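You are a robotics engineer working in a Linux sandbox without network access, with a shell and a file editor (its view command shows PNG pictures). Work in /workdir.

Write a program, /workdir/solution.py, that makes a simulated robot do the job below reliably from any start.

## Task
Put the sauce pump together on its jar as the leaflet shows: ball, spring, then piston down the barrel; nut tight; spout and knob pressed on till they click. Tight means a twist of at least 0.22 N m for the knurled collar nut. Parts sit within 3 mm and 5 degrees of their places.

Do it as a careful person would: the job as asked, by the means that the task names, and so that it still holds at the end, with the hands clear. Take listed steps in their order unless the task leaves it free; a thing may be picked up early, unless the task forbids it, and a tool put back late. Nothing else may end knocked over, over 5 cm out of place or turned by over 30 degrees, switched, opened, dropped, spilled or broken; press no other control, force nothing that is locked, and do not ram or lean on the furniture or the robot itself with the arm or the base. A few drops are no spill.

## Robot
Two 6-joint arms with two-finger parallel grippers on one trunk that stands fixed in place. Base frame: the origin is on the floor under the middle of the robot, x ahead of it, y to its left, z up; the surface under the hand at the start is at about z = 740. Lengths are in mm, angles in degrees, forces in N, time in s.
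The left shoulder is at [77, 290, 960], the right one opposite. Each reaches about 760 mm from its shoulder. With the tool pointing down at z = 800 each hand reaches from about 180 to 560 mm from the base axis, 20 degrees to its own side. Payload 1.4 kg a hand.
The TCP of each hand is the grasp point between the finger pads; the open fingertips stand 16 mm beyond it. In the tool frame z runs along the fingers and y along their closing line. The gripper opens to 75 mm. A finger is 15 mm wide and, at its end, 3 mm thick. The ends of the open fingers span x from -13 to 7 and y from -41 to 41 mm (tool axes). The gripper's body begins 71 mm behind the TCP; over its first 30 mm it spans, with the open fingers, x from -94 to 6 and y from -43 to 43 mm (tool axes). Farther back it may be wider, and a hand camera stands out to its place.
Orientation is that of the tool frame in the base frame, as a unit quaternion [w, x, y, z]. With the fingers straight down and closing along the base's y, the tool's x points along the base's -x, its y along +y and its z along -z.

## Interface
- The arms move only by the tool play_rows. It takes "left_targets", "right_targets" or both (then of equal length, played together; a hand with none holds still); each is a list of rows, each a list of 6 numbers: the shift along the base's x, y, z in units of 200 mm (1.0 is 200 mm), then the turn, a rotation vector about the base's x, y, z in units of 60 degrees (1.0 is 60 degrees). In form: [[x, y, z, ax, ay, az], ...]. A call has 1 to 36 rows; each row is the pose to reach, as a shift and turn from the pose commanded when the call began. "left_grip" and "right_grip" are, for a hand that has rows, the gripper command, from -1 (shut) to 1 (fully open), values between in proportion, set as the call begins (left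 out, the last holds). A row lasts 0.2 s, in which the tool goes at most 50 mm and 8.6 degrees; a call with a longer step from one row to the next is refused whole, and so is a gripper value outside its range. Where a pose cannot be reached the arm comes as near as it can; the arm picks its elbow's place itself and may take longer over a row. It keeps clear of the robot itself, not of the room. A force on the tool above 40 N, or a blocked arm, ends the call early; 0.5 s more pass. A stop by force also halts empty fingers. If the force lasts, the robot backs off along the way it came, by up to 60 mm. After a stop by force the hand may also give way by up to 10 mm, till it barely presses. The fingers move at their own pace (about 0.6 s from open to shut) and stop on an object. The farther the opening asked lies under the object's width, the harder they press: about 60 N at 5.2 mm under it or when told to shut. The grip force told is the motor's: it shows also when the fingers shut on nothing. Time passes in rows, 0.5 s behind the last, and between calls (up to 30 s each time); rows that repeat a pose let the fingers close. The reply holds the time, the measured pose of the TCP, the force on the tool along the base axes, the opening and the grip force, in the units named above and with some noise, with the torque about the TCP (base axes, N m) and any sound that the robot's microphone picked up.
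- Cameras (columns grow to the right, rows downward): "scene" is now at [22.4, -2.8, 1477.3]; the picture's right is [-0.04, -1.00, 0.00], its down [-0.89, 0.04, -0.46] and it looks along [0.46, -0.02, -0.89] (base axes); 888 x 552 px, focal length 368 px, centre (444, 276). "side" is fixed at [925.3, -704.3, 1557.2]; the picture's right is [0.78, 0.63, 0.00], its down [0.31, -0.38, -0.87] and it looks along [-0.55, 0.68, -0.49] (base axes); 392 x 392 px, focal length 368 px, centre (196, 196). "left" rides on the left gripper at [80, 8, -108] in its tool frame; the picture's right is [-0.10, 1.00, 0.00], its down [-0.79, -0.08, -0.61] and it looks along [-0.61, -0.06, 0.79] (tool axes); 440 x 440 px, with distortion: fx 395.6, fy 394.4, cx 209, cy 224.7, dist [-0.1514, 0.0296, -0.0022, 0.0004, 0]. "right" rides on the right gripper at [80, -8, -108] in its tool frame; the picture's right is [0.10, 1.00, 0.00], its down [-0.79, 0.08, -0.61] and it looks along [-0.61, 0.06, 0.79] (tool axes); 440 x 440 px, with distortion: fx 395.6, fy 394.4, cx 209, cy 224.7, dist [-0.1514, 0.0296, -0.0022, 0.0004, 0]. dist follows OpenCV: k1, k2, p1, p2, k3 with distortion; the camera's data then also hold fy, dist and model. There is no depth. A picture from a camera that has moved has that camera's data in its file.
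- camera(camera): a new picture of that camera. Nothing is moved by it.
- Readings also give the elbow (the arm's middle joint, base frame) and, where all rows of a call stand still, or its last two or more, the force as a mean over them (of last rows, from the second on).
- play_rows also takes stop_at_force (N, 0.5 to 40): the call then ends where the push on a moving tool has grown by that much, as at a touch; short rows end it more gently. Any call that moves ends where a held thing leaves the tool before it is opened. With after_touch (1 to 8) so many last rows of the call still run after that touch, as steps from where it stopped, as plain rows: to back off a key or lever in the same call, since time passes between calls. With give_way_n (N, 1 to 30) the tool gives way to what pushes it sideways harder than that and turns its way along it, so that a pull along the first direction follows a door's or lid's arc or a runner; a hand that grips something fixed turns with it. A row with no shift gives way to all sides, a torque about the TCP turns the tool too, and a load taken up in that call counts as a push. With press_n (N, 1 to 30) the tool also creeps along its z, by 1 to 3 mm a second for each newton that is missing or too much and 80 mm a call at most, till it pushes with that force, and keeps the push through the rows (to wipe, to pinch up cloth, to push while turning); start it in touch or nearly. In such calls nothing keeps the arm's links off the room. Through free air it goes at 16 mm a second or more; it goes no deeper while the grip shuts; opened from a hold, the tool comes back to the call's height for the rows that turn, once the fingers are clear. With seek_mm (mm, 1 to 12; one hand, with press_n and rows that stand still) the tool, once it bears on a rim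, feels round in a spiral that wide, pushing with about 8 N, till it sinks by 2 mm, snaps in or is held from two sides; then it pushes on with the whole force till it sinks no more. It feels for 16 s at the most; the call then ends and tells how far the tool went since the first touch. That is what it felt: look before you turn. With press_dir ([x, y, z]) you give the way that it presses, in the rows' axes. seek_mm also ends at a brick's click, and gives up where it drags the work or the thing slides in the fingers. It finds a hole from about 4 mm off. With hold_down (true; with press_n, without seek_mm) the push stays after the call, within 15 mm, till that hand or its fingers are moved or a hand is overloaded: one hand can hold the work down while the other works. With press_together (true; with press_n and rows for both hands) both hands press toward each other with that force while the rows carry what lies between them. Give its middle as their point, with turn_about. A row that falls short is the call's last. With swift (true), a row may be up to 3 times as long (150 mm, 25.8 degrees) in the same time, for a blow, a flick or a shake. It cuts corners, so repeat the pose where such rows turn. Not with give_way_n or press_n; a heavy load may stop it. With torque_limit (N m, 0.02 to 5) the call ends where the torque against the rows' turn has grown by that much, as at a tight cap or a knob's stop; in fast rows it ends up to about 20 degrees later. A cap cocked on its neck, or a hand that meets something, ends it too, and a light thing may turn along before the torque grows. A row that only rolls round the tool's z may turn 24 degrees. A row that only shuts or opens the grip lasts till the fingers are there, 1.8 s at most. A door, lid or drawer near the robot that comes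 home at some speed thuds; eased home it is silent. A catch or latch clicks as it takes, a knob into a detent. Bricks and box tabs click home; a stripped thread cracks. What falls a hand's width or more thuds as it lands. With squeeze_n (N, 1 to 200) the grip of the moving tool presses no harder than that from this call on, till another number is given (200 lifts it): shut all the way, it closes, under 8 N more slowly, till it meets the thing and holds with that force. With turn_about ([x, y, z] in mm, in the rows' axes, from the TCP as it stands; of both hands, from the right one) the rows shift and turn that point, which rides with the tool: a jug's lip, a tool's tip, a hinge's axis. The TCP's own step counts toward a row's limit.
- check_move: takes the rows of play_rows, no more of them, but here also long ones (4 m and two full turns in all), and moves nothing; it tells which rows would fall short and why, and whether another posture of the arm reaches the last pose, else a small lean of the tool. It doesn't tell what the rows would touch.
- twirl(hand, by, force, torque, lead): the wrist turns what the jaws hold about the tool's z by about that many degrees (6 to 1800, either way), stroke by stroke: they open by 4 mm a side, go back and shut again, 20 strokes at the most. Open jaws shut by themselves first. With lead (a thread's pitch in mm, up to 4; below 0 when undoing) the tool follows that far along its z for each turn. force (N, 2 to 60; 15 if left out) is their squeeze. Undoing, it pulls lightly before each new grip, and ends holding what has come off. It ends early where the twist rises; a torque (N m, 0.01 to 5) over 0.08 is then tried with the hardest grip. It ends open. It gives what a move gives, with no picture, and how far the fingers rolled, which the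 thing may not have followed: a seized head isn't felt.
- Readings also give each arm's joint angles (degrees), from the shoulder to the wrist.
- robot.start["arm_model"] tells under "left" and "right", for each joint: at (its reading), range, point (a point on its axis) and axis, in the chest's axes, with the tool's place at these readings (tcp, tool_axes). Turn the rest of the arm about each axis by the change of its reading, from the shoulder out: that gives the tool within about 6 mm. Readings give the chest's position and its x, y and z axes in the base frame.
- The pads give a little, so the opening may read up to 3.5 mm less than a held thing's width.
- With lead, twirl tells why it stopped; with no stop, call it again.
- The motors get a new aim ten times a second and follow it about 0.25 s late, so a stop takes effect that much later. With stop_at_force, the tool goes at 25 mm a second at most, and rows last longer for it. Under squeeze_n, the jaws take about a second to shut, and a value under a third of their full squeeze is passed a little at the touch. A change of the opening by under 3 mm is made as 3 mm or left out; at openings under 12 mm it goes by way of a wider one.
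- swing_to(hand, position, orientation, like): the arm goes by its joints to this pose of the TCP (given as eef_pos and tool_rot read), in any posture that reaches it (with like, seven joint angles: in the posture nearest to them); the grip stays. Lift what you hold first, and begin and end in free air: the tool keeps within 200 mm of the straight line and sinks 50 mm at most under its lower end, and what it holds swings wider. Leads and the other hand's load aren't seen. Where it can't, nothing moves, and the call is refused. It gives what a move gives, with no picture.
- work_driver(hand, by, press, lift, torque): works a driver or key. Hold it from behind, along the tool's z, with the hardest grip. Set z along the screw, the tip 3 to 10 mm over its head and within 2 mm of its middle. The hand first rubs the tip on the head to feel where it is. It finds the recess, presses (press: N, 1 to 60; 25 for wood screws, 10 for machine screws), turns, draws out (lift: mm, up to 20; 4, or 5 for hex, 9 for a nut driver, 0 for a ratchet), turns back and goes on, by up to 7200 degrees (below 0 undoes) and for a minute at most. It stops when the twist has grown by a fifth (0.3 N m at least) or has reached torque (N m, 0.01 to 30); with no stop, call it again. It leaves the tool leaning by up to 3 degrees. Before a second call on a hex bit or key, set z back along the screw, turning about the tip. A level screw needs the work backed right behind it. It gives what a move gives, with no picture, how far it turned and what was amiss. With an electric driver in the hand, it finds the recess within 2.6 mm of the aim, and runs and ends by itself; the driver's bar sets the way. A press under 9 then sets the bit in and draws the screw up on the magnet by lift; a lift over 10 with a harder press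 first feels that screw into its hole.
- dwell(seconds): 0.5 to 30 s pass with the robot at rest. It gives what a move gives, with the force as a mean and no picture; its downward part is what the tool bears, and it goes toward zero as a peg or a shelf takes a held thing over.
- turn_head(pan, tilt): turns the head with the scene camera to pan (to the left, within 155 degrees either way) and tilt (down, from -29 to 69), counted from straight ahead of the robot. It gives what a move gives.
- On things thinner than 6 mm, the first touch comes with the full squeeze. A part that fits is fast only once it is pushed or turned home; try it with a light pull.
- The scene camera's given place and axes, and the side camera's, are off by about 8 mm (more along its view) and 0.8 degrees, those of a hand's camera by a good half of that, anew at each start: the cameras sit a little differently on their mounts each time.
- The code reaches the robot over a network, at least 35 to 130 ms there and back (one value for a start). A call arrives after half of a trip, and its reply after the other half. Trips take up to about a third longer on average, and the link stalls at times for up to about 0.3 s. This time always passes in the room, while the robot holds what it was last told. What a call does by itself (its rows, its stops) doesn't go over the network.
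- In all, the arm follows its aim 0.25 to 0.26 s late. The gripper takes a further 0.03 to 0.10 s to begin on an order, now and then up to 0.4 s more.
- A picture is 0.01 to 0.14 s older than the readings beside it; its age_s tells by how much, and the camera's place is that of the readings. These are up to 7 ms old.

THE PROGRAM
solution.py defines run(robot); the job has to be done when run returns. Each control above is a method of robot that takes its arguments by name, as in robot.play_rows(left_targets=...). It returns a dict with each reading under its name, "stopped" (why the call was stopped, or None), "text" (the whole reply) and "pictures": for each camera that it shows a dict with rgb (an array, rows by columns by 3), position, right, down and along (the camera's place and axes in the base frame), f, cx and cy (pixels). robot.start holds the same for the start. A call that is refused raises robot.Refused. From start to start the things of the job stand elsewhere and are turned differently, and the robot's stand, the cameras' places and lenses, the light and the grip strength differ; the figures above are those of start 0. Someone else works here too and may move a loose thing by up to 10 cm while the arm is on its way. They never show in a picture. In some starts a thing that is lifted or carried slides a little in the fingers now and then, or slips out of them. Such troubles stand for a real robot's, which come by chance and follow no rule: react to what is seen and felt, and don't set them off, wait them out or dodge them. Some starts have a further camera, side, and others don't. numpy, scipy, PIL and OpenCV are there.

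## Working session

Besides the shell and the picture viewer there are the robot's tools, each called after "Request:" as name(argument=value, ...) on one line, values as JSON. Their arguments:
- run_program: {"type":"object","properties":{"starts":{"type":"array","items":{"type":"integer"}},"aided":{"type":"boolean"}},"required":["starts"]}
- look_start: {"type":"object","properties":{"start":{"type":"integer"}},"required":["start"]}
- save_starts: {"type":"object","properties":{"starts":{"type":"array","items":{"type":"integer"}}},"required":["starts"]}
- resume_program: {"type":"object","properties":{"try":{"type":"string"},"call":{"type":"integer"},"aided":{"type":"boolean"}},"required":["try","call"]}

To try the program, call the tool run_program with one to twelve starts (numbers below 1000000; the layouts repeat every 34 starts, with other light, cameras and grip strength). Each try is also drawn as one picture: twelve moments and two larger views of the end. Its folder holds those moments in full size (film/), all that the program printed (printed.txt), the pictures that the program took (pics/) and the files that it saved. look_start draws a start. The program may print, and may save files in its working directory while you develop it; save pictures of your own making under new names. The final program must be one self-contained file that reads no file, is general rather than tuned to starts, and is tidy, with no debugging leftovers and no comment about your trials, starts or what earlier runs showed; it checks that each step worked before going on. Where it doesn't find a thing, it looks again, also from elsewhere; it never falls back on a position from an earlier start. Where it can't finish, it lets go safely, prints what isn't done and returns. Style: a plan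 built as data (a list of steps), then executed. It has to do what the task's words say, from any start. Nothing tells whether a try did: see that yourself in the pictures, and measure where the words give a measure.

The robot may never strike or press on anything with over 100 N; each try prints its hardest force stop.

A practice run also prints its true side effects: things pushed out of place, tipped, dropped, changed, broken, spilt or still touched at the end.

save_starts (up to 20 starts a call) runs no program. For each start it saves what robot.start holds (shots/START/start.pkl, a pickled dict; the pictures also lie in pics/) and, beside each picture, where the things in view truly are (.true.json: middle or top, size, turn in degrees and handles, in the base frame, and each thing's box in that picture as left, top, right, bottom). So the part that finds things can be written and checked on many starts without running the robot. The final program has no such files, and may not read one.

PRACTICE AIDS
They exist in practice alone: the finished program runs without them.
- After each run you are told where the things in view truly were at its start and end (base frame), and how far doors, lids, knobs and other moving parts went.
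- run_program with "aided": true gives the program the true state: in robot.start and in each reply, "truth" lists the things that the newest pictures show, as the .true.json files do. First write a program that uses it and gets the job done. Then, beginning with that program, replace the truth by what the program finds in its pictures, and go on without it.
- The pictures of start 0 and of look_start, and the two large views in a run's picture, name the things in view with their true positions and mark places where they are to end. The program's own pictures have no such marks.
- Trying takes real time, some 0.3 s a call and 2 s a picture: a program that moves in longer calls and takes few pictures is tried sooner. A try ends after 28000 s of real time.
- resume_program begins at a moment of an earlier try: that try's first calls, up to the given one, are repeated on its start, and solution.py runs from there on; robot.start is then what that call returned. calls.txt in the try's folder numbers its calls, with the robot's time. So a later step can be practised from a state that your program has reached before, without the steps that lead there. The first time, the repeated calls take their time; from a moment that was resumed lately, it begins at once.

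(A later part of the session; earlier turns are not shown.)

```bash
cd /workdir && cat src/j_hands.py
```

```text
# ---------------------------------------------------------------- handling

HIDDEN = ("ball", "spring")  # these cannot be seen once they are in place
STAGES = np.array([17.0, 30, 50, 72])  # depths below a mouth at which a part's progress is checked
PRESS_FORCES = (10, 14, 18, 22, 26, 30, 34)
CLICKS = ("snap", "click")
WATCHES = ((0.0, 32), (35.0, 45), (-35.0, 20))  # turn and pitch of the watching camera
PITCH = 3.0   # of the nut's thread
TIGHT = 0.42  # N m read at the hand; friction in the wrist is part of that


class Hands:
    """Takes parts, and keeps track of the one that is held."""

    def __init__(self, robot):
        self.rig = Rig(robot)
        self.belief, self.space = self.rig.belief, Space(self.rig)
        self.eyes, self.planner = Eyes(self.rig, self.space), Planner(self.space)
        self.scout = Scout(self.eyes)
        self.held, self.grasp, self.fitted = None, None, {}
        self.watches = dict.fromkeys(PARTS, 0)
        self.missed = {}  # where a part was believed to be when the hand's camera did not show it

    def grips(self, hand, hold):
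        return -4.5 < self.rig.gap(hand) - hold.width < 3.5

    def in_seat(self, name, seat):
        """A part's pose as seen from a seat."""
        return inverse(self.planner.seat_pose(seat)) @ self.belief.where(name)

    def sits(self, name, seat):
        """Whether a part, as it was last seen, is in its seat; if so, the estimate is drawn to that."""
        X = self.in_seat(name, seat)
        note("seated", name, X[:3, 3], tilt_of(X), heading(X[:3, 0]))
        if norm(X[:2, 3]) > 3 or abs(X[2, 3]) > 2.8 or tilt_of(X) > 5:
            return False
        H = self.belief.relative(name, seat.holder)[1][:5]
        self.belief.insist(H, np.r_[-X[:3, 3], rotvec(turn_onto(X[:3, 2], UP))[:2]], [0.5, 0.5, 0.6, 0.8, 0.8])
        return True

    def check_still_there(self, name, hand):
        """Fails if the hand's camera should show the part and does not, unless that was so before."""
        fit, place = self.eyes.look(hand).get(name), self.scout.middle(name)
        if fit and not fit.accepted:
            self.belief.loosen(name, spread_of(2, 1, 1.5, 3 if SHAPES[name].turns or name in LYING else 0))
            fit = self.eyes.track(self.eyes.picture, [name], 0.48).get(name)
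        if fit and not fit.accepted and norm(place - self.missed.get(name, 0)) > 4:
            self.missed[name] = place
            self.eyes.sure.discard(name)
            raise Failed(f"the {name} is not where it was")
        self.scout.lay_flat(name)

    def pick(self, name, grasp, lift):
        rig, belief, hand, hold = self.rig, self.belief, grasp.hand, grasp.hold

        def tool_at(height):
            return raised(belief.where(name) @ grasp.ready, height)

        self.planner.tried.append((name, hand, tool_at(0)))
        self.space.reach(hand, [tool_at(APPROACH[-1]), tool_at(0)])
        rig.set_gap(hand, grasp.opening, 200)
        belief.loosen(name, spread_of(0.8, 0, 0, 1.0 if SHAPES[name].turns else 0))
        self.check_still_there(name, hand)
        rig.go(hand, rig.line(hand, tool_at(16)), 20)
        self.check_still_there(name, hand)
        rig.settle(hand, tool_at(0), 0.8)
        note("at grasp", name, difference(belief.tool(hand), tool_at(0)))
        rig.set_gap(hand, 0, hold.squeeze)
        note("gap", rig.gap(hand), rig.squeeze(hand))
        if not self.grips(hand, hold):
            self.eyes.sure.discard(name)
            raise Failed(f"the fingers did not close on the {name}")
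        T = inverse(belief.tool(hand)) @ belief.where(name)
        R = turn_onto(T[:3, 2], unit(T[:3, 2] * [1, 0, 1])) @ T[:3, :3]
        belief.put(name, pose(R, place_of(T, hold.middle) * [1, 0, 1] - R @ hold.middle),
                   np.diag(np.square([0.5, 0.2, 0.5, 0.5, 0.5, 0.5])), hand)
        self.held, self.grasp = name, grasp
        rig.rise(hand, lift)
        self.look_at_load([hand], 0.7 + abs(grasp.swing) / 15)

    def loosen_grip(self, amount):
        """Allows for the held part having slid and swung between the pads."""
        T, hold = self.belief.value[self.held], self.grasp.hold
        lever = moved_to(place_of(T, hold.middle), T[:3, 3])
        slide = lever @ np.diag(np.square([1.0, 0.08, 1.0, 0.2, 2.2, 0.2])) @ lever.T
        spin = np.r_[0, 0, 0, T[:3, 2]] * (1.2 if SHAPES[self.held].turns else 0.1)
        self.belief.loosen(self.held, amount ** 2 * (slide + np.outer(spin, spin)))

    def follow_load(self, picture, may_have_slid):
        """Matches the held part; it counts as having slid only if that explains the picture far better."""
        name, before = self.held, self.belief.P.copy()
        if may_have_slid:
            stayed = self.eyes.agreement(picture, name)
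            self.loosen_grip(4)
            slid = self.eyes.agreement(picture, name)
            if slid < max(0.7, stayed + (0.2 if name == "spring" else 0.08)):
                self.belief.P = before
            note("load", picture.camera, stayed, slid)
        return self.eyes.sees(self.eyes.track(picture, [name], 0.6), name)

    def look_at_load(self, cameras, slack):
        """Measures how the part sits in the hand, and lists what else was seen."""
        name, seen, followed = self.held, set(), False
        if not self.grips(self.grasp.hand, self.grasp.hold):
            raise Failed(f"the {name} has slipped out")
        self.loosen_grip(slack)
        for camera in cameras:
            seen.update(thing for thing, fit in self.eyes.look(camera, without=name).items() if fit.accepted)
            if name != "ball":
                followed |= self.follow_load(self.eyes.picture, not followed)
        note("in hand", difference(self.belief.value[name], inverse(self.grasp.T)), self.rig.gap(self.grasp.hand))
        return seen

    def let_go(self, hand, gap, holder=None):
        """Opens the fingers; a part that they held is taken to stay about where it is."""
        name, self.held = self.held, None
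        self.belief.place(name, self.belief.where(name), spread_of(1, 2.5, 1.5, 1.5), like=name, holder=holder)
        self.rig.set_gap(hand, gap, 200)

    def free_hands(self):
        """After a mishap: a hand that is empty or holds a part that is fast opens, and both go up."""
        if self.held in self.fitted:
            self.let_go(self.grasp.hand, self.grasp.opening, self.fitted[self.held].holder)
        if self.held and not self.grips(self.grasp.hand, self.grasp.hold):
            name = self.held
            self.let_go(self.grasp.hand, self.grasp.opening)
            self.eyes.sure.discard(name)
        for hand in BASES:
            if not self.space.load(hand):
                self.rig.set_gap(hand, self.rig.opening[hand], 200)
            for _ in range(4):
                clouds = gripper_clouds(self.rig.gap(hand)) + self.space.load(hand)
                motors = self.belief.links[hand][None]
                if self.space.clearance(hand, motors, clouds, self.space.obstacles(hand)) > 10:
                    break
                self.rig.rise(hand, 30)


class Fitting:
    """The held part on its way into a seat."""

    def __init__(self, hands, seat):
        self.hands, self.seat = hands, seat
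        self.rig, self.belief, self.planner = hands.rig, hands.belief, hands.planner
        self.name, self.hand, self.hold = hands.held, hands.grasp.hand, hands.grasp.hold
        held = replace(hands.grasp, T=inverse(self.belief.value[self.name]))
        _, self.spin, self.drop = self.planner.best_put(self.name, held, seat)
        self.cameras = [self.hand]

    def tool_at(self, height):
        """The tool's pose that holds the part so high over its seat."""
        seat = self.seat
        T = self.planner.seat_pose(seat) @ pose(p=height * seat.T[2, :3])
        if seat.guide:
            tip = place_of(self.belief.where(seat.guide), SHAPES[seat.guide].points[:, 2].max() * UP)
            aside = place_of(inverse(T), tip) * [1, 1, 0]
            T = T @ pose(p=aside * ramp(height, 0.1 * seat.mouth, 0.8 * seat.mouth))
        return spun(T, self.spin, inverse(self.belief.value[self.name]))

    def in_seat(self):
        return self.hands.in_seat(self.name, self.seat)

    def height(self):
        return self.in_seat()[:3, 3] @ self.seat.T[2, :3]

    def off(self):
        X = self.in_seat()
        return np.r_[X[:3, 3], X[:2, 2] / RAD, heading(X[:3, 0])]

    def motors_at(self, height):
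        return self.belief.motors_for(self.hand, self.tool_at(height))[0]

    def shoulder_stroke(self, depth):
        """The turn of the shoulder that lowers the part by depth; the other joints stay stuck."""
        reach = norm((self.planner.seat_pose(self.seat)[:3, 3] - BASES[self.hand])[:2]) - SHOULDER[0]
        return np.array([0, depth / reach / RAD, 0, 0, 0, 0])

    def watch(self):
        """Brings the other hand's camera to see the seat from the side, each time in another way."""
        belief, other, eyes = self.belief, OTHER[self.hand], self.hands.eyes
        tools = np.array([self.tool_at(self.seat.mouth + 28), self.tool_at(self.drop)])
        point = place_of(self.planner.seat_pose(self.seat), (self.seat.mouth + 8) * UP)
        turn, pitch = WATCHES[self.hands.watches[self.name] % len(WATCHES)]
        self.hands.watches[self.name] += 1
        sight = about(2, turn) @ tools[0, :3, :3] @ belief.value[self.hand][:3, 2]
        postures = list(belief.motors_for(self.hand, tools)[0])
        goals = eyes.viewpoints(other, point, 170, 330, 40, postures, sight, pitch)
        self.cameras = [self.hand, other if self.hands.space.travel_to_any(other, goals) else "scene"]

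    def approach(self):
        mouth = self.seat.mouth
        over = mouth + (28 if self.belief.motors_for(self.hand, self.tool_at(mouth + 28))[1] > 3 else 14)
        self.planner.tried.append((self.name, self.hand, self.tool_at(0)))
        self.hands.space.reach(self.hand, [self.tool_at(over), self.tool_at(self.drop)])
        if self.seat.holder:
            self.watch()
        self.look(0.5)

    def look(self, slack):
        """Measures part and seat anew, and fails if the jar is not where it was."""
        seen = self.hands.look_at_load(self.cameras, slack)
        stack = {"jar", "lid", self.seat.holder, self.seat.guide} - {self.name}
        if self.seat.holder and not stack & seen and not self.hands.eyes.sees(self.hands.eyes.look("scene"), "jar"):
            self.hands.eyes.sure.discard("jar")
            raise Failed("the jar is not where it was")

    def align(self):
        """Brings the part, by eye, to just over the mouth."""
        belief, hand = self.belief, self.hand
        for rounds in range(4):
            aim = belief.arm_at(hand, self.motors_at(self.seat.mouth) - self.shoulder_stroke(5))[2]
            miss = difference(belief.where(self.name), aim @ belief.value[self.name])
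            note("miss", miss)
            if rounds and norm(miss[:2]) < 0.55 + 0.2 * rounds and abs(miss[2]) < 2 and norm(miss[3:]) < 2.5:
                return
            self.rig.settle(hand, aim, 0.5, belief.value[self.name][:3, 3])
            self.look(0.15)

    def sinks_to(self, height, wiggles):
        """Whether the part gets down to this height, if need be with wiggling under a light push."""
        for size in wiggles:
            if self.height() > height:
                # A level hand tips up under the push, so it also draws the part toward its wrist.
                ahead = self.belief.tool(self.hand)[:3, 2] * [1, 1, 0]
                force, point = -UP - 0.8 * ahead * norm(ahead) ** 3, self.belief.where(self.name)[:3, 3]
                motors = self.rig.pushing(self.hand, self.rig.commanded(self.hand), point, force)
                self.rig.play(self.hand, self.rig.shake(motors, size))
                note("wiggle", self.off(), self.rig.force(self.hand))
        return self.height() <= height

    def enter(self):
        """Lowers the part through the mouth; tells whether it went in."""
        mouth, way = self.seat.mouth, self.seat.mouth - self.drop
        aim, stroke = self.rig.commanded(self.hand), self.shoulder_stroke(5 + min(way + 3, 11))
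        self.rig.play(self.hand, [aim + share * stroke for share in (0.2, 0.4, 0.6, 0.8, 1, 1)])
        note("entry", self.off(), self.rig.force(self.hand), "drop", self.drop)
        return self.sinks_to(mouth - min(6.5, way - 3), (0.5, 0.9)) or self.height() < mouth - 3

    def lower(self, spare):
        """Goes on down, in stages, to where the fingers let go; tells whether the part gets there."""
        stages = [(height, height + 7) for height in self.seat.mouth - STAGES if height > self.drop + 4]
        for height, enough in [*stages, (self.drop - 2, self.drop + spare)]:
            if self.height() > height + 3:
                self.rig.go(self.hand, self.rig.line(self.hand, self.tool_at(height)), 8)
                note("down", self.off(), self.rig.force(self.hand))
            if not self.sinks_to(enough, (0.4, 0.7, 0.9)):
                return False
        return True

    def insert(self, spare=2.5):
        self.rig.sounds.clear()
        self.approach()
        for _ in range(3):
            self.align()
            if self.enter() and self.lower(spare):
                return
            self.rig.go(self.hand, self.rig.line(self.hand, self.tool_at(self.seat.mouth + 14)), 10)
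            self.belief.loosen(self.seat.guide or self.seat.holder, spread_of(1.2, 0.3, 0.5, 0.3))
            self.watch()
            self.look(2.0)
        raise Failed(f"the {self.name} did not go into its place")

    def press_till_click(self):
        """Gives the part ever harder pushes; tells whether it has clicked home."""
        rig, hand = self.rig, self.hand
        rest, point = self.motors_at(self.height()), self.belief.where(self.name)[:3, 3] + 12 * UP
        rig.go(hand, [rig.pushing(hand, rest, point, -4 * UP)], 10)
        for peak in PRESS_FORCES:
            if rig.heard(*CLICKS):
                break
            rising = np.linspace(4.0, peak, int(peak / 4) + 1)
            try:
                rig.play(hand, [rig.pushing(hand, rest, point, -force * UP)
                                for force in [*rising, peak, *rising[::-1]]])
            except Failed:
                if not rig.heard(*CLICKS):
                    raise
            note("press", peak, self.off(), rig.force(hand))
        return rig.heard(*CLICKS)

    def ease_off(self):
        self.rig.go(self.hand, [self.motors_at(0.5)], 10, hold=2)
        note("pressed", self.off(), self.rig.force(self.hand))

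    def set_down(self):
        """Stands or lays the part on the board."""
        self.approach()
        self.rig.settle(self.hand, self.tool_at(self.drop + 5), 1.0)
        self.look(0.5)
        self.rig.go(self.hand, self.rig.line(self.hand, self.tool_at(self.drop - 2)), 4)
        note("set down", self.off(), self.rig.force(self.hand))
        self.sinks_to(self.drop + 2, (0.3,))

    def release(self):
        """Lets go and draws back; the part is expected in its seat."""
        seat, belief = self.seat, self.belief
        X = pose(about(2, heading(self.in_seat()[:3, 0])))
        self.hands.let_go(self.hand, min(self.hold.width + 13, OPEN))
        belief.place(self.name, self.planner.seat_pose(seat) @ X, spread_of(1, 2, 1.2, 2), seat.holder, seat.holder)
        self.rig.rise(self.hand, 24)

    def verify(self):
        """Fails unless a camera shows the part in its seat."""
        name, eyes, scout = self.name, self.hands.eyes, self.hands.scout
        seen = [eyes.sees(eyes.look(camera), name) for camera in self.cameras]
        for pitch in (35, 50):
            if not any(seen):
                self.belief.loosen(name, spread_of(2, 5, 5, 4))
                eyes.sure.discard(name)
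                picture = scout.look_at(scout.middle(name), 190, 330, 40, pitch=pitch,
                                        apart=self.belief.where(eyes.picture.camera)[:3, 2])
                seen.append(picture is not None and eyes.sees(eyes.track(picture, [name], 0.62), name))
        if not any(seen):
            raise Failed(f"the {name} is not to be seen in its place")
        eyes.sure.add(name)
        if not self.hands.sits(name, self.seat):
            raise Failed(f"the {name} does not sit in its place")

    def verify_fall(self):
        """Fails unless the ball was heard to land, or the spring has gone from where it was let go."""
        name, eyes = self.name, self.hands.eyes
        if name == "ball" and not self.rig.heard("thud"):
            eyes.sure.discard(name)
            raise Failed("the ball was not heard to land")
        if name == "spring":
            self.belief.value[name] = shifted(self.belief.value[name], self.drop * UP)
            note("left behind", [eyes.agreement(eyes.shoot(c), name) for c in self.cameras])
            if all(eyes.agreement(eyes.shoot(camera), name) > 0.7 for camera in self.cameras):
                raise Failed("the spring sticks out of the barrel")
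        self.hands.scout.lose(name)

    def straighten(self):
        """Turns the seated part, if need be, until it points as its seat does."""
        hands, rig, belief, name = self.hands, self.rig, self.belief, self.name
        for _ in range(3):
            belief.loosen(name, spread_of(0.3, 0.3, 0.3, 4))
            self.verify()
            if abs(heading(self.in_seat()[:3, 0])) < 2.3:
                return
            rig.settle(self.hand, belief.where(name) @ hands.grasp.T, 1.0)
            rig.set_gap(self.hand, 0, self.hold.squeeze)
            belief.place(name, belief.where(name), spread_of(0.3, 0.3, 0.3, 0.3), like=name, holder=self.hand)
            hands.held = name
            rig.go(self.hand, [self.motors_at(0)], 4)
            self.release()
        raise Failed(f"the {name} does not point the right way")


class Screwing:
    """A nut being turned down its thread. The light grip slips before the thread can strip."""

    def __init__(self, hands, name, seat):
        self.hands, self.name, self.seat = hands, name, seat
        self.rig, self.belief, self.planner = hands.rig, hands.belief, hands.planner
        self.grasp, self.spins = self.planner.strokes(name, max(self.height(), 0))
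        self.hand, self.span = self.grasp.hand, self.spins[0] - self.spins[-1]
        self.at, self.squeeze = len(self.spins) // 2, self.grasp.hold.squeeze
        note("== strokes", self.hand, "lean", angle_between(self.grasp.T[:3, 2], -UP), self.span, "height", self.height())

    def height(self):
        return self.hands.in_seat(self.name, self.seat)[2, 3]

    def tools(self, sinking):
        """The tool's poses along a stroke that begins at the nut's present height."""
        heights = np.maximum(self.height() - sinking * (self.spins[0] - self.spins) / 360 * PITCH, 0)
        centre = self.planner.seat_pose(self.seat)[:3, 3]
        return shifted(spun(pose(p=centre), self.spins, self.grasp.T), np.outer(heights - 0.5, UP))

    def approach(self):
        self.hands.space.park(OTHER[self.hand])
        self.rig.set_gap(self.hand, OPEN, 200)
        self.hands.space.reach(self.hand, [shifted(self.tools(False)[self.at], 14 * UP)])
        self.hands.eyes.look(self.hand)

    def stroke(self):
        """Takes the nut and turns it as far as the wrist goes; gives the greatest twist felt."""
        rig, belief, hand = self.rig, self.belief, self.hand
        back = belief.motors_for(hand, self.tools(False)[self.at::-1])[0]
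        rig.settle(hand, self.tools(False)[0], 1.5, by_way_of=back)
        rig.set_gap(hand, 0, self.squeeze)
        if not self.hands.grips(hand, self.grasp.hold):
            raise Failed(f"the fingers did not close on the {self.name}")
        path, twists, self.at = belief.motors_for(hand, self.tools(True))[0], [0.0], 0
        free = np.sum(self.spins[0] - self.spins < (self.height() - 0.55) / PITCH * 360)
        while self.at < len(path) - 1 and twists[-1] < TIGHT and np.sum(np.array(twists) > 0.2) < 3:
            end = max(self.at + 1, free - 1)
            rig.go(hand, path[self.at + 1:end + 1])
            twists.append(rig.twist(hand))
            self.at = end
        note("stroke", self.height(), np.array(twists) * 100, rig.gap(hand), rig.squeeze(hand), rig.force(hand))
        twist = max(twists)
        if twist > 0.2 or rig.squeeze(hand) < 11:
            self.squeeze = min(self.squeeze + 4, 36)
        rig.set_gap(hand, OPEN, 200)
        sunk = np.clip((self.spins[0] - self.spins[self.at]) / 360 * PITCH, 0, max(self.height(), 0))
        belief.value[self.name] = shifted(belief.value[self.name], -sunk * UP)
        belief.loosen(self.name, spread_of(0.1, 0.5, 0.3, 0))
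        self.hands.eyes.look(hand)
        return twist
```

```bash
cd /workdir && cat src/k_job.py src/g_space.py src/c_robot.py
```

```text
# ---------------------------------------------------------------- the job

ATTEMPTS = 7
MISHAPS = (Failed, ValueError, LookupError)  # the latter two when a picture leaves nothing to work with


@dataclass(frozen=True)
class Step:
    text: str
    action: object
    part: str = None
    seat: Seat = None


class Job(Hands):
    """The actions that the plan's steps name. Each may be called again after it has failed."""

    def __init__(self, robot):
        super().__init__(robot)
        self.pressing = None

    def find_parts(self, step):
        if "jar" in self.eyes.sure and abs(self.scout.label) > 0.1:
            self.scout.review(PARTS)
        else:
            self.scout.survey()

    def fetch(self, name, seat):
        """Gets a part into a hand that can put it into its seat, setting it down between if need be."""
        for _ in range(5):
            stop = seat
            self.scout.review([part for part in PARTS if part not in self.fitted and not self.held])
            if self.held is None:
                grasp, stop = self.planner.next_move(name, seat)
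                note("==", name, grasp.hand, grasp.cost, "lean", angle_between(grasp.T[:3, 2], -UP), "w", grasp.hold.width, "to", stop.holder)
                X = self.in_seat(name, seat)
                inside = norm(X[:2, 3]) < 20 and X[2, 3] > -10
                self.pick(name, grasp, max(APPROACH[-1], inside * (seat.mouth + 14 - X[2, 3])))
            stop = self.planner.next_stop(name, self.grasp, seat, stop)
            if stop is seat:
                for part in self.fitted:
                    self.belief.loosen(part, spread_of(0.25, 0.05, 0.3, 0.2))
                return Fitting(self, seat)
            self.put_aside(stop)
        raise Failed(f"the {name} cannot be taken in a way that suits its place")

    def put_aside(self, stop):
        fitting = Fitting(self, stop)
        fitting.set_down()
        fitting.release()
        self.scout.recheck(fitting.name, fitting.hand)

    def fell_into_place(self, name, seat):
        """Looks for a part that was lost over its seat; tells whether it has got there by itself."""
        if self.held or name in self.eyes.sure or name not in self.belief.value:
            return False
        X = self.in_seat(name, seat)
        if norm(X[:2, 3]) > 12:
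            return False
        if name in HIDDEN:
            return not self.scout.search(name)
        T = self.planner.seat_pose(seat) @ pose(about(2, heading(X[:3, 0])))
        return self.scout.find_over(name, T, seat.holder, seat.mouth + 10) and self.sits(name, seat)

    def put_in(self, step):
        if not self.fell_into_place(step.part, step.seat):
            fitting = self.fetch(step.part, step.seat)
            fitting.insert()
            fitting.release()
            if step.part in HIDDEN:
                fitting.verify_fall()
            else:
                fitting.verify()
        self.fitted[step.part] = step.seat

    def press_on(self, step):
        if step.part not in self.fitted:
            self.fell_into_place(step.part, step.seat)
            self.pressing = self.fetch(step.part, step.seat)
            self.pressing.insert(spare=4.5)
            if not self.pressing.press_till_click():
                raise Failed(f"the {step.part} did not click")
            self.fitted[step.part] = step.seat
            self.pressing.ease_off()
        if self.held:
            self.pressing.release()
        try:
            if step.seat.facing:
                self.pressing.straighten()
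            else:
                self.pressing.verify()
        except Failed as why:
            print(f"the {step.part} has clicked, though {why}")
            self.eyes.sure.add(step.part)

    def screw_tight(self, step):
        screwing = Screwing(self, step.part, step.seat)
        screwing.approach()
        for _ in range(int(1700 / screwing.span) + 2):
            if screwing.stroke() > TIGHT:
                break
        else:
            raise Failed(f"the {step.part} did not come tight")
        self.rig.rise(screwing.hand, 24)
        note("tight", screwing.height())
        if screwing.height() > 2.5:
            raise Failed(f"the {step.part} has jammed before its end")
        self.fitted[step.part] = step.seat

    def clear_hands(self, step):
        for hand in BASES:
            self.space.park(hand)

    def give_up(self):
        """Puts down what is held, if that can be done, and takes the hands away."""
        for action in (self.free_hands, self.put_down_anywhere, lambda: self.clear_hands(None)):
            try:
                action()
            except MISHAPS as why:
                print(f"while stopping: {why}")

    def put_down_anywhere(self):
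        if self.held:
            self.put_aside(self.planner.next_stop(self.held, self.grasp, None, None))


def seat(holder, z, mouth=0.0, **details):
    return Seat(holder, pose(p=z * UP), mouth, **details)


PLAN = [
    Step("find the parts", Job.find_parts),
    Step("lay the lid on the jar", Job.put_in, "lid", seat("jar", 112, 8, spins=(0, 180))),
    Step("hang the barrel in the lid", Job.put_in, "barrel", seat("lid", -68, 100)),
    Step("put the ball down the barrel", Job.put_in, "ball", seat("barrel", 3.5, 106.5, least_drop=104)),
    Step("put the spring down the barrel", Job.put_in, "spring", seat("barrel", 24, 86, least_drop=44)),
    Step("put the piston down the barrel", Job.put_in, "piston", seat("barrel", 88, 22)),
    Step("slide the bush down the rod", Job.put_in, "bush", seat("barrel", 103.8, 71, guide="piston")),
    Step("set the nut on the lid's neck", Job.put_in, "nut", seat("lid", 29.5, 77.5, guide="piston")),
    Step("screw the nut tight", Job.screw_tight, "nut", seat("lid", 20.5)),
    Step("press the spout on, over the label", Job.press_on, "spout",
         seat("piston", 72.8, 14.2, spins=(0,), facing="jar")),
    Step("press the knob on", Job.press_on, "knob", seat("spout", 27.9, 8)),
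    Step("take the hands away", Job.clear_hands),
]


def carry_out(job, step):
    """Tries a step until it works; tells whether it did."""
    for attempt in range(ATTEMPTS):
        try:
            if attempt:
                job.free_hands()
            step.action(job, step)
            return True
        except MISHAPS as why:
            note("TRACE", "" if isinstance(why, Failed) else traceback.format_exc()[-900:])
            print(f"{step.text}: {why}")
    return False


def run(robot):
    job = Job(robot)
    for number, step in enumerate(PLAN):
        if not carry_out(job, step):
            job.give_up()
            print("not done: " + "; ".join(left.text for left in PLAN[number:]))
            return
    print("The pump is together.")
# ---------------------------------------------------------------- free space

ROOMY = 25.0  # clearances are not measured beyond this


def cloud_clearance(clouds, T, obstacles):
    """For each tool pose, the least distance of the clouds from the obstacles."""
    best = np.full(len(T), ROOMY)
    centres, radii = np.array([c.centre for c in clouds]), np.array([c.radius for c in clouds])
    for shape, X, extra in obstacles:
        relative = inverse(X) @ T
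        bounds = shape.distance(carry(relative, centres)) - radii - extra
        for cloud, bound in zip(clouds, bounds.T):
            some = np.flatnonzero((bound < best) & (best > -3))
            if len(some):
                d = shape.distance(carry(relative[some], cloud.points)).min(1) - cloud.padding - extra
                best[some] = np.minimum(best[some], d)
    return best


def parked(hand):
    """Motor angles that keep an arm beside the board and out of the head camera's view."""
    turn = about(2, 68.0 if hand == "left" else -68.0)
    return solve(hand, pose(turn @ DOWN, BASES[hand] + turn @ [290, 0, 40]))[0]


class Space:
    """Tells where an arm can be, and finds its ways."""

    def __init__(self, rig):
        self.rig, self.belief = rig, rig.belief
        self.random = np.random.RandomState(1)
        self.cramped = False  # whether a part can be had only by keeping less distance

    def things(self):
        return [name for name in SHAPES if name in self.belief.value]

    def obstacles(self, hand=None, without=()):
        """The room as (shape, pose, extra distance to keep), less what the hand holds."""
        found, extra = [(TABLE, pose(), 0.0)], {"leaflet": 3.0 if self.cramped else 9.0}
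        for name in self.things():
            if name not in without and (hand is None or self.belief.holder[name] != hand):
                found.append((SHAPES[name], self.belief.where(name), extra.get(name, 0.0)))
        return found

    def arm_obstacles(self, hand, motors=None):
        points, axes, T = self.belief.arm_at(hand, self.belief.links[hand] if motors is None else motors)
        return [(Boxes(gripper_pieces(self.rig.gap(hand))), T, 12.0),
                (Balls(link_balls(points, axes), LINKS[:, 2]), pose(), 12.0)]

    def load(self, hand):
        return [Cloud(carry(self.belief.value[name], SHAPES[name].points))
                for name in self.things() if self.belief.holder[name] == hand]

    def clearance(self, hand, motors, clouds, obstacles):
        """For motor angles, the least distance of the arm and its clouds from anything."""
        points, axes, T = self.belief.arm_at(hand, motors)
        best = cloud_clearance(clouds, T, obstacles)
        balls = link_balls(points, axes)[:, 6:]
        for shape, X, extra in obstacles:
            best = np.minimum(best, (shape.distance(carry(inverse(X), balls)) - LINKS[6:, 2]).min(1) - extra)
        # The robot judges its distance from itself by its readings.
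        points, axes, T = chain(hand, motors)
        own = Boxes(gripper_pieces(OPEN)[4:]).distance(carry(inverse(T), link_balls(points, axes)))
        own = np.min([(own - LINKS[:, 2])[:, :FAR_FROM_HAND].min(1),
                      cloud_clearance(clouds[:4], T, [(TRUNK, pose(), 10.5)]),
                      cloud_clearance(clouds[4:], T, [(TRUNK, pose(), 0.0)])], 0)
        return np.minimum(best, np.maximum(2 * own - 1, own - 1))

    def route(self, hand, goal, margin=14.0):
        """A path of motor angles to the goal that keeps clear of everything, or None."""
        start = self.rig.commanded(hand)
        clouds = gripper_clouds(self.rig.gap(hand)) + self.load(hand)
        obstacles = self.obstacles(hand) + self.arm_obstacles(OTHER[hand])
        ends = np.array([start, goal])
        at_ends = self.clearance(hand, ends, clouds, obstacles)
        places = self.belief.arm_at(hand, ends)[2]

        def free(a, b):
            count = int(max(np.abs(b - a) @ [0.8, 0.8, 0.6, 0.4, 0.4, 0.2], 3))
            motors = np.linspace(a, b, count)[1:]
            for some in (motors[::5], motors):
                away = norm(forward(hand, some)[:, None, :3, 3] - forward(hand, ends)[:, :3, 3])
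                need = np.minimum(margin, np.min(at_ends - 1.5 + 0.15 * away, 1))
                if (self.clearance(hand, some, clouds, obstacles) < need).any():
                    return False
            return True

        def way_out(motors, T):
            """The end itself, then poses above and behind it that are reached freely."""
            yield motors
            back = -T[:3, 2]
            for offset in (50 * UP, 50 * back, 110 * UP, 110 * unit(back + UP), 170 * unit(back + UP)):
                q, room = self.belief.motors_for(hand, shifted(T, offset))
                if room > 1 and free(motors, q):
                    yield q

        if free(start, goal):
            return [goal]
        outs, ins = list(way_out(start, places[0])), list(way_out(goal, places[1]))
        pairs = sorted(itertools.product(range(len(outs)), range(len(ins))), key=sum)
        for i, j in pairs[1:]:
            if free(outs[i], ins[j]):
                return [outs[i], ins[j], goal]
        for tries in range(160):
            a, b = outs[self.random.randint(len(outs))], ins[self.random.randint(len(ins))]
            lift = self.random.uniform(0, 1) * np.array([0, -25, -10, 10, 0, 0])
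            wander = self.random.randn(6) * np.array([15, 10, 15, 15, 5, 25]) * min(1.5, 0.3 + tries / 50)
            via = [a + share * (b - a) + lift + wander for share in ((0.2, 0.8) if tries % 2 else (0.5,))]
            if room_of(np.array(via)).min() > 2 and all(map(free, [a, *via], [*via, b])):
                return [a, *via, b, goal]
        return None

    def travel(self, hand, goal, **options):
        """Moves an arm to the motor angles by a free way."""
        if np.abs(goal - self.rig.commanded(hand)).max() < 0.05:
            return
        for margin in (14.0, 22.0, 6.0):
            path = self.route(hand, goal, margin)
            if path and self.rig.allows(hand, paced(hand, [self.rig.commanded(hand), *path], 42)):
                for leg in path:
                    if np.abs(leg - self.rig.commanded(hand)).max() > 0.05:
                        self.rig.go(hand, [leg], hold=int(leg is goal), **options)
                return
        raise NoWay(f"no free way for the {hand} arm")

    def travel_to_any(self, hand, goals):
        """Moves an arm to one of the first goals; tells whether it could."""
        for goal in itertools.islice(goals, 0, 16, 4):
            try:
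                self.travel(hand, goal)
                return True
            except NoWay:
                continue
        return False

    def park(self, hand):
        try:
            self.travel(hand, parked(hand))
        except NoWay:
            self.travel(OTHER[hand], parked(OTHER[hand]))
            self.travel(hand, parked(hand))

    def reach(self, hand, tools):
        """Travels to the first tool pose, with the other arm out of the way of them all."""
        motors, other = self.belief.motors_for(hand, np.array(tools))[0], OTHER[hand]
        clouds = gripper_clouds(OPEN) + self.load(hand)
        if (self.clearance(hand, motors, clouds, self.arm_obstacles(other)).min() < 24
                or self.route(hand, motors[0], 22.0) is None):
            self.park(other)
        try:
            self.travel(hand, motors[0])
        except NoWay:
            self.park(other)
            self.travel(hand, motors[0])


# ---------------------------------------------------------------- the robot's own shape

OPEN = 75.0
# Cross-sections of a finger: z, and there its least x, greatest x and thickness.
FINGER = [(16.0, -9.0, 5.2, 3.0), (-11.0, -30.0, 5.8, 7.3), (-52.0, -60.0, 6.5, 23.5)]
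# The finger's outline as its camera sees it: (z, x) of the back edge, (z, thickness) in front.
FINGER_BACK = np.array([(-32, -43.1), (-20, -35.0), (0, -22.3), (6, -17.9), (12, -12.3), (16, -8.7)])
FINGER_FRONT = np.array([(-40, 18.6), (-12, 7.5), (-6, 6.5), (16, 2.9)])
FINGER_PAD = 0.75


def box(low, high):
    return np.array(list(itertools.product(*zip(low, high))), float)


def gripper_pieces(gap):
    """Corners of convex pieces in the tool frame: the fingers' four first, then the rest."""
    pieces = [np.array([(x, side * (gap / 2 + t), z) for z, back, front, thick in FINGER[k:k + 2]
                        for x in (back, front) for t in (0, thick)])
              for k in (0, 1) for side in (-1, 1)]
    half = max(gap / 2 + 36, 56)
    camera = carry(pose(about(1, -37.7), (80, 0, -108)), box((-13, -21, -26), (13, 21, 0)))
    return pieces + [box((-92, -half, -71), (7, half, -52)), box((-94, -45, -95), (7, 45, -71)),
                     box((-76, -32, -200), (-12, 32, -95)), camera, box((-12, -12, -130), (80, 12, -116))]


class Fingers:
    """The fingers as a shape to fit, which tells how their camera sits."""
    colour, size, width, spacing, middle = "black", 48.0, 48.0, 2.0, np.zeros(3)

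    def __init__(self, gap):
        self.solids, rows, points = (self,), [], []
        z = np.arange(15.0, -38, -1.5)
        for side in (-1, 1):
            inner = np.c_[np.interp(z, *FINGER_BACK.T), 0 * z + side * (gap / 2 + FINGER_PAD), z]
            outer = np.c_[5.4 - z / 50, side * (gap / 2 + np.interp(z, *FINGER_FRONT.T)), z]
            tip = np.array([(5.1, side * (gap / 2 + t), 16.0) for t in (1.3, 1.8, 2.3)])
            for line, outward in ((inner[z > -31], (0, -side, 0)), (outer, (0, side, 0)), (tip, UP)):
                rows.append(np.c_[line, unit(np.gradient(line, axis=0)),
                                  np.tile([*outward, 1, 0], (len(line), 1))])
            points.append((inner + outer) / 2)
        self.rows, self.points = np.vstack(rows), np.vstack(points)
        self.normals = np.tile([0.7, 0, -0.7], (len(self.points), 1))
        self.colours = np.array([self.colour] * len(self.points))

    def outline(self, eye, spacing):
        return self.rows

    def hides(self, points, eye):
        return np.zeros(len(points), bool)


class Cloud:
    """Points on the surface of a piece that moves with the tool."""

    def __init__(self, points, padding=0.0):
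        self.points, self.padding = points, padding
        self.centre = (points.min(0) + points.max(0)) / 2
        self.radius = norm(points - self.centre).max() + padding


def hexahedron_cloud(corners, spacing, padding):
    cube = corners.reshape(2, 2, 2, 3)
    steps = [np.linspace(0, 1, int(norm(np.diff(cube, axis=k)).max() / spacing + 2)) for k in range(3)]
    points = np.einsum("ai,bj,ck,ijkx->abcx", *[np.c_[1 - t, t] for t in steps], cube)
    inner = np.zeros(points.shape[:3], bool)
    inner[1:-1, 1:-1, 1:-1] = True
    return Cloud(points[~inner], padding)


@functools.lru_cache(64)
def gripper_clouds(gap):
    detail = [(5, 0)] * 2 + [(8, 1)] * 2 + [(15, 3)] * 5
    return [hexahedron_cloud(piece, *d) for piece, d in zip(gripper_pieces(gap), detail)]


class Boxes:
    """The boxes round some pieces, as an obstacle."""

    def __init__(self, pieces):
        self.centres = np.array([(piece.max(0) + piece.min(0)) / 2 for piece in pieces])
        self.halves = np.array([np.ptp(piece, axis=0) / 2 for piece in pieces])

    def distance(self, points):
        d = np.abs(points[..., None, :] - self.centres) - self.halves
        return (norm(np.maximum(d, 0)) + np.minimum(d.max(-1), 0)).min(-1)

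    def hides(self, points, eye, slack):
        faces = self.centres[:, None] + (self.halves[:, None] + slack) * [[-1], [1]]
        shares = (faces - eye) / (points - eye + 1e-9)[:, None, None]
        return np.any(np.maximum(shares.min(2).max(-1), 0) < np.minimum(shares.max(2).min(-1), 1), -1)


class Balls:
    def __init__(self, centres, radii):
        self.centres, self.radii = centres, radii

    def distance(self, points):
        return (norm(points[..., None, :] - self.centres) - self.radii).min(-1)


def skeleton(points, axes):
    """An arm's shoulder, elbow, forearm's bend, knuckle, wrist and wrist motor."""
    shoulder, elbow, knuckle, wrist = np.moveaxis(points[..., 1:5, :], -2, 0)
    bend = 0.75 * elbow + 0.25 * knuckle + 0.15 * np.cross(knuckle - elbow, axes[..., 2, :])
    return np.stack([shoulder, elbow, bend, knuckle, wrist, wrist + 60 * axes[..., 4, :]], -2)


# Balls along the skeleton: after which of its points, at what share of the way, how large.
LINKS = np.array([(0, t, 42) for t in np.linspace(0, 1, 7)] + [(2, t, 42) for t in np.linspace(0, 1, 6)]
                 + [(3, 0.5, 42), (3, 1, 42), (4, 1, 42)])
FAR_FROM_HAND = 10  # so many of them, from the shoulder out, can be met by the arm's own hand


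def link_balls(points, axes):
    bones, first = skeleton(points, axes), LINKS[:, 0].astype(int)
    return bones[..., first, :] + np.diff(bones, axis=-2)[..., first, :] * LINKS[:, 1:2]


TABLE = Boxes([box((100, -900, 600), (1100, 900, TABLE_Z))])
TRUNK = Boxes([box((-300, -520, 798), (156, 520, 868)), box((-300, -520, 600), (142, 520, 874)),
               box((-60, -50, 870), (50, 50, 1500))]
              + [box(base - [36, 36, 100], base + [36, 36, 0]) for base in BASES.values()])


def raised(T, height):
    """Tool poses so much higher; beside the trunk they also draw away from its beam."""
    return shifted(T, height * (UP + 0.35 * ramp(T[..., 0, 3:], 200, 188) * [1, 0, 0]))
```

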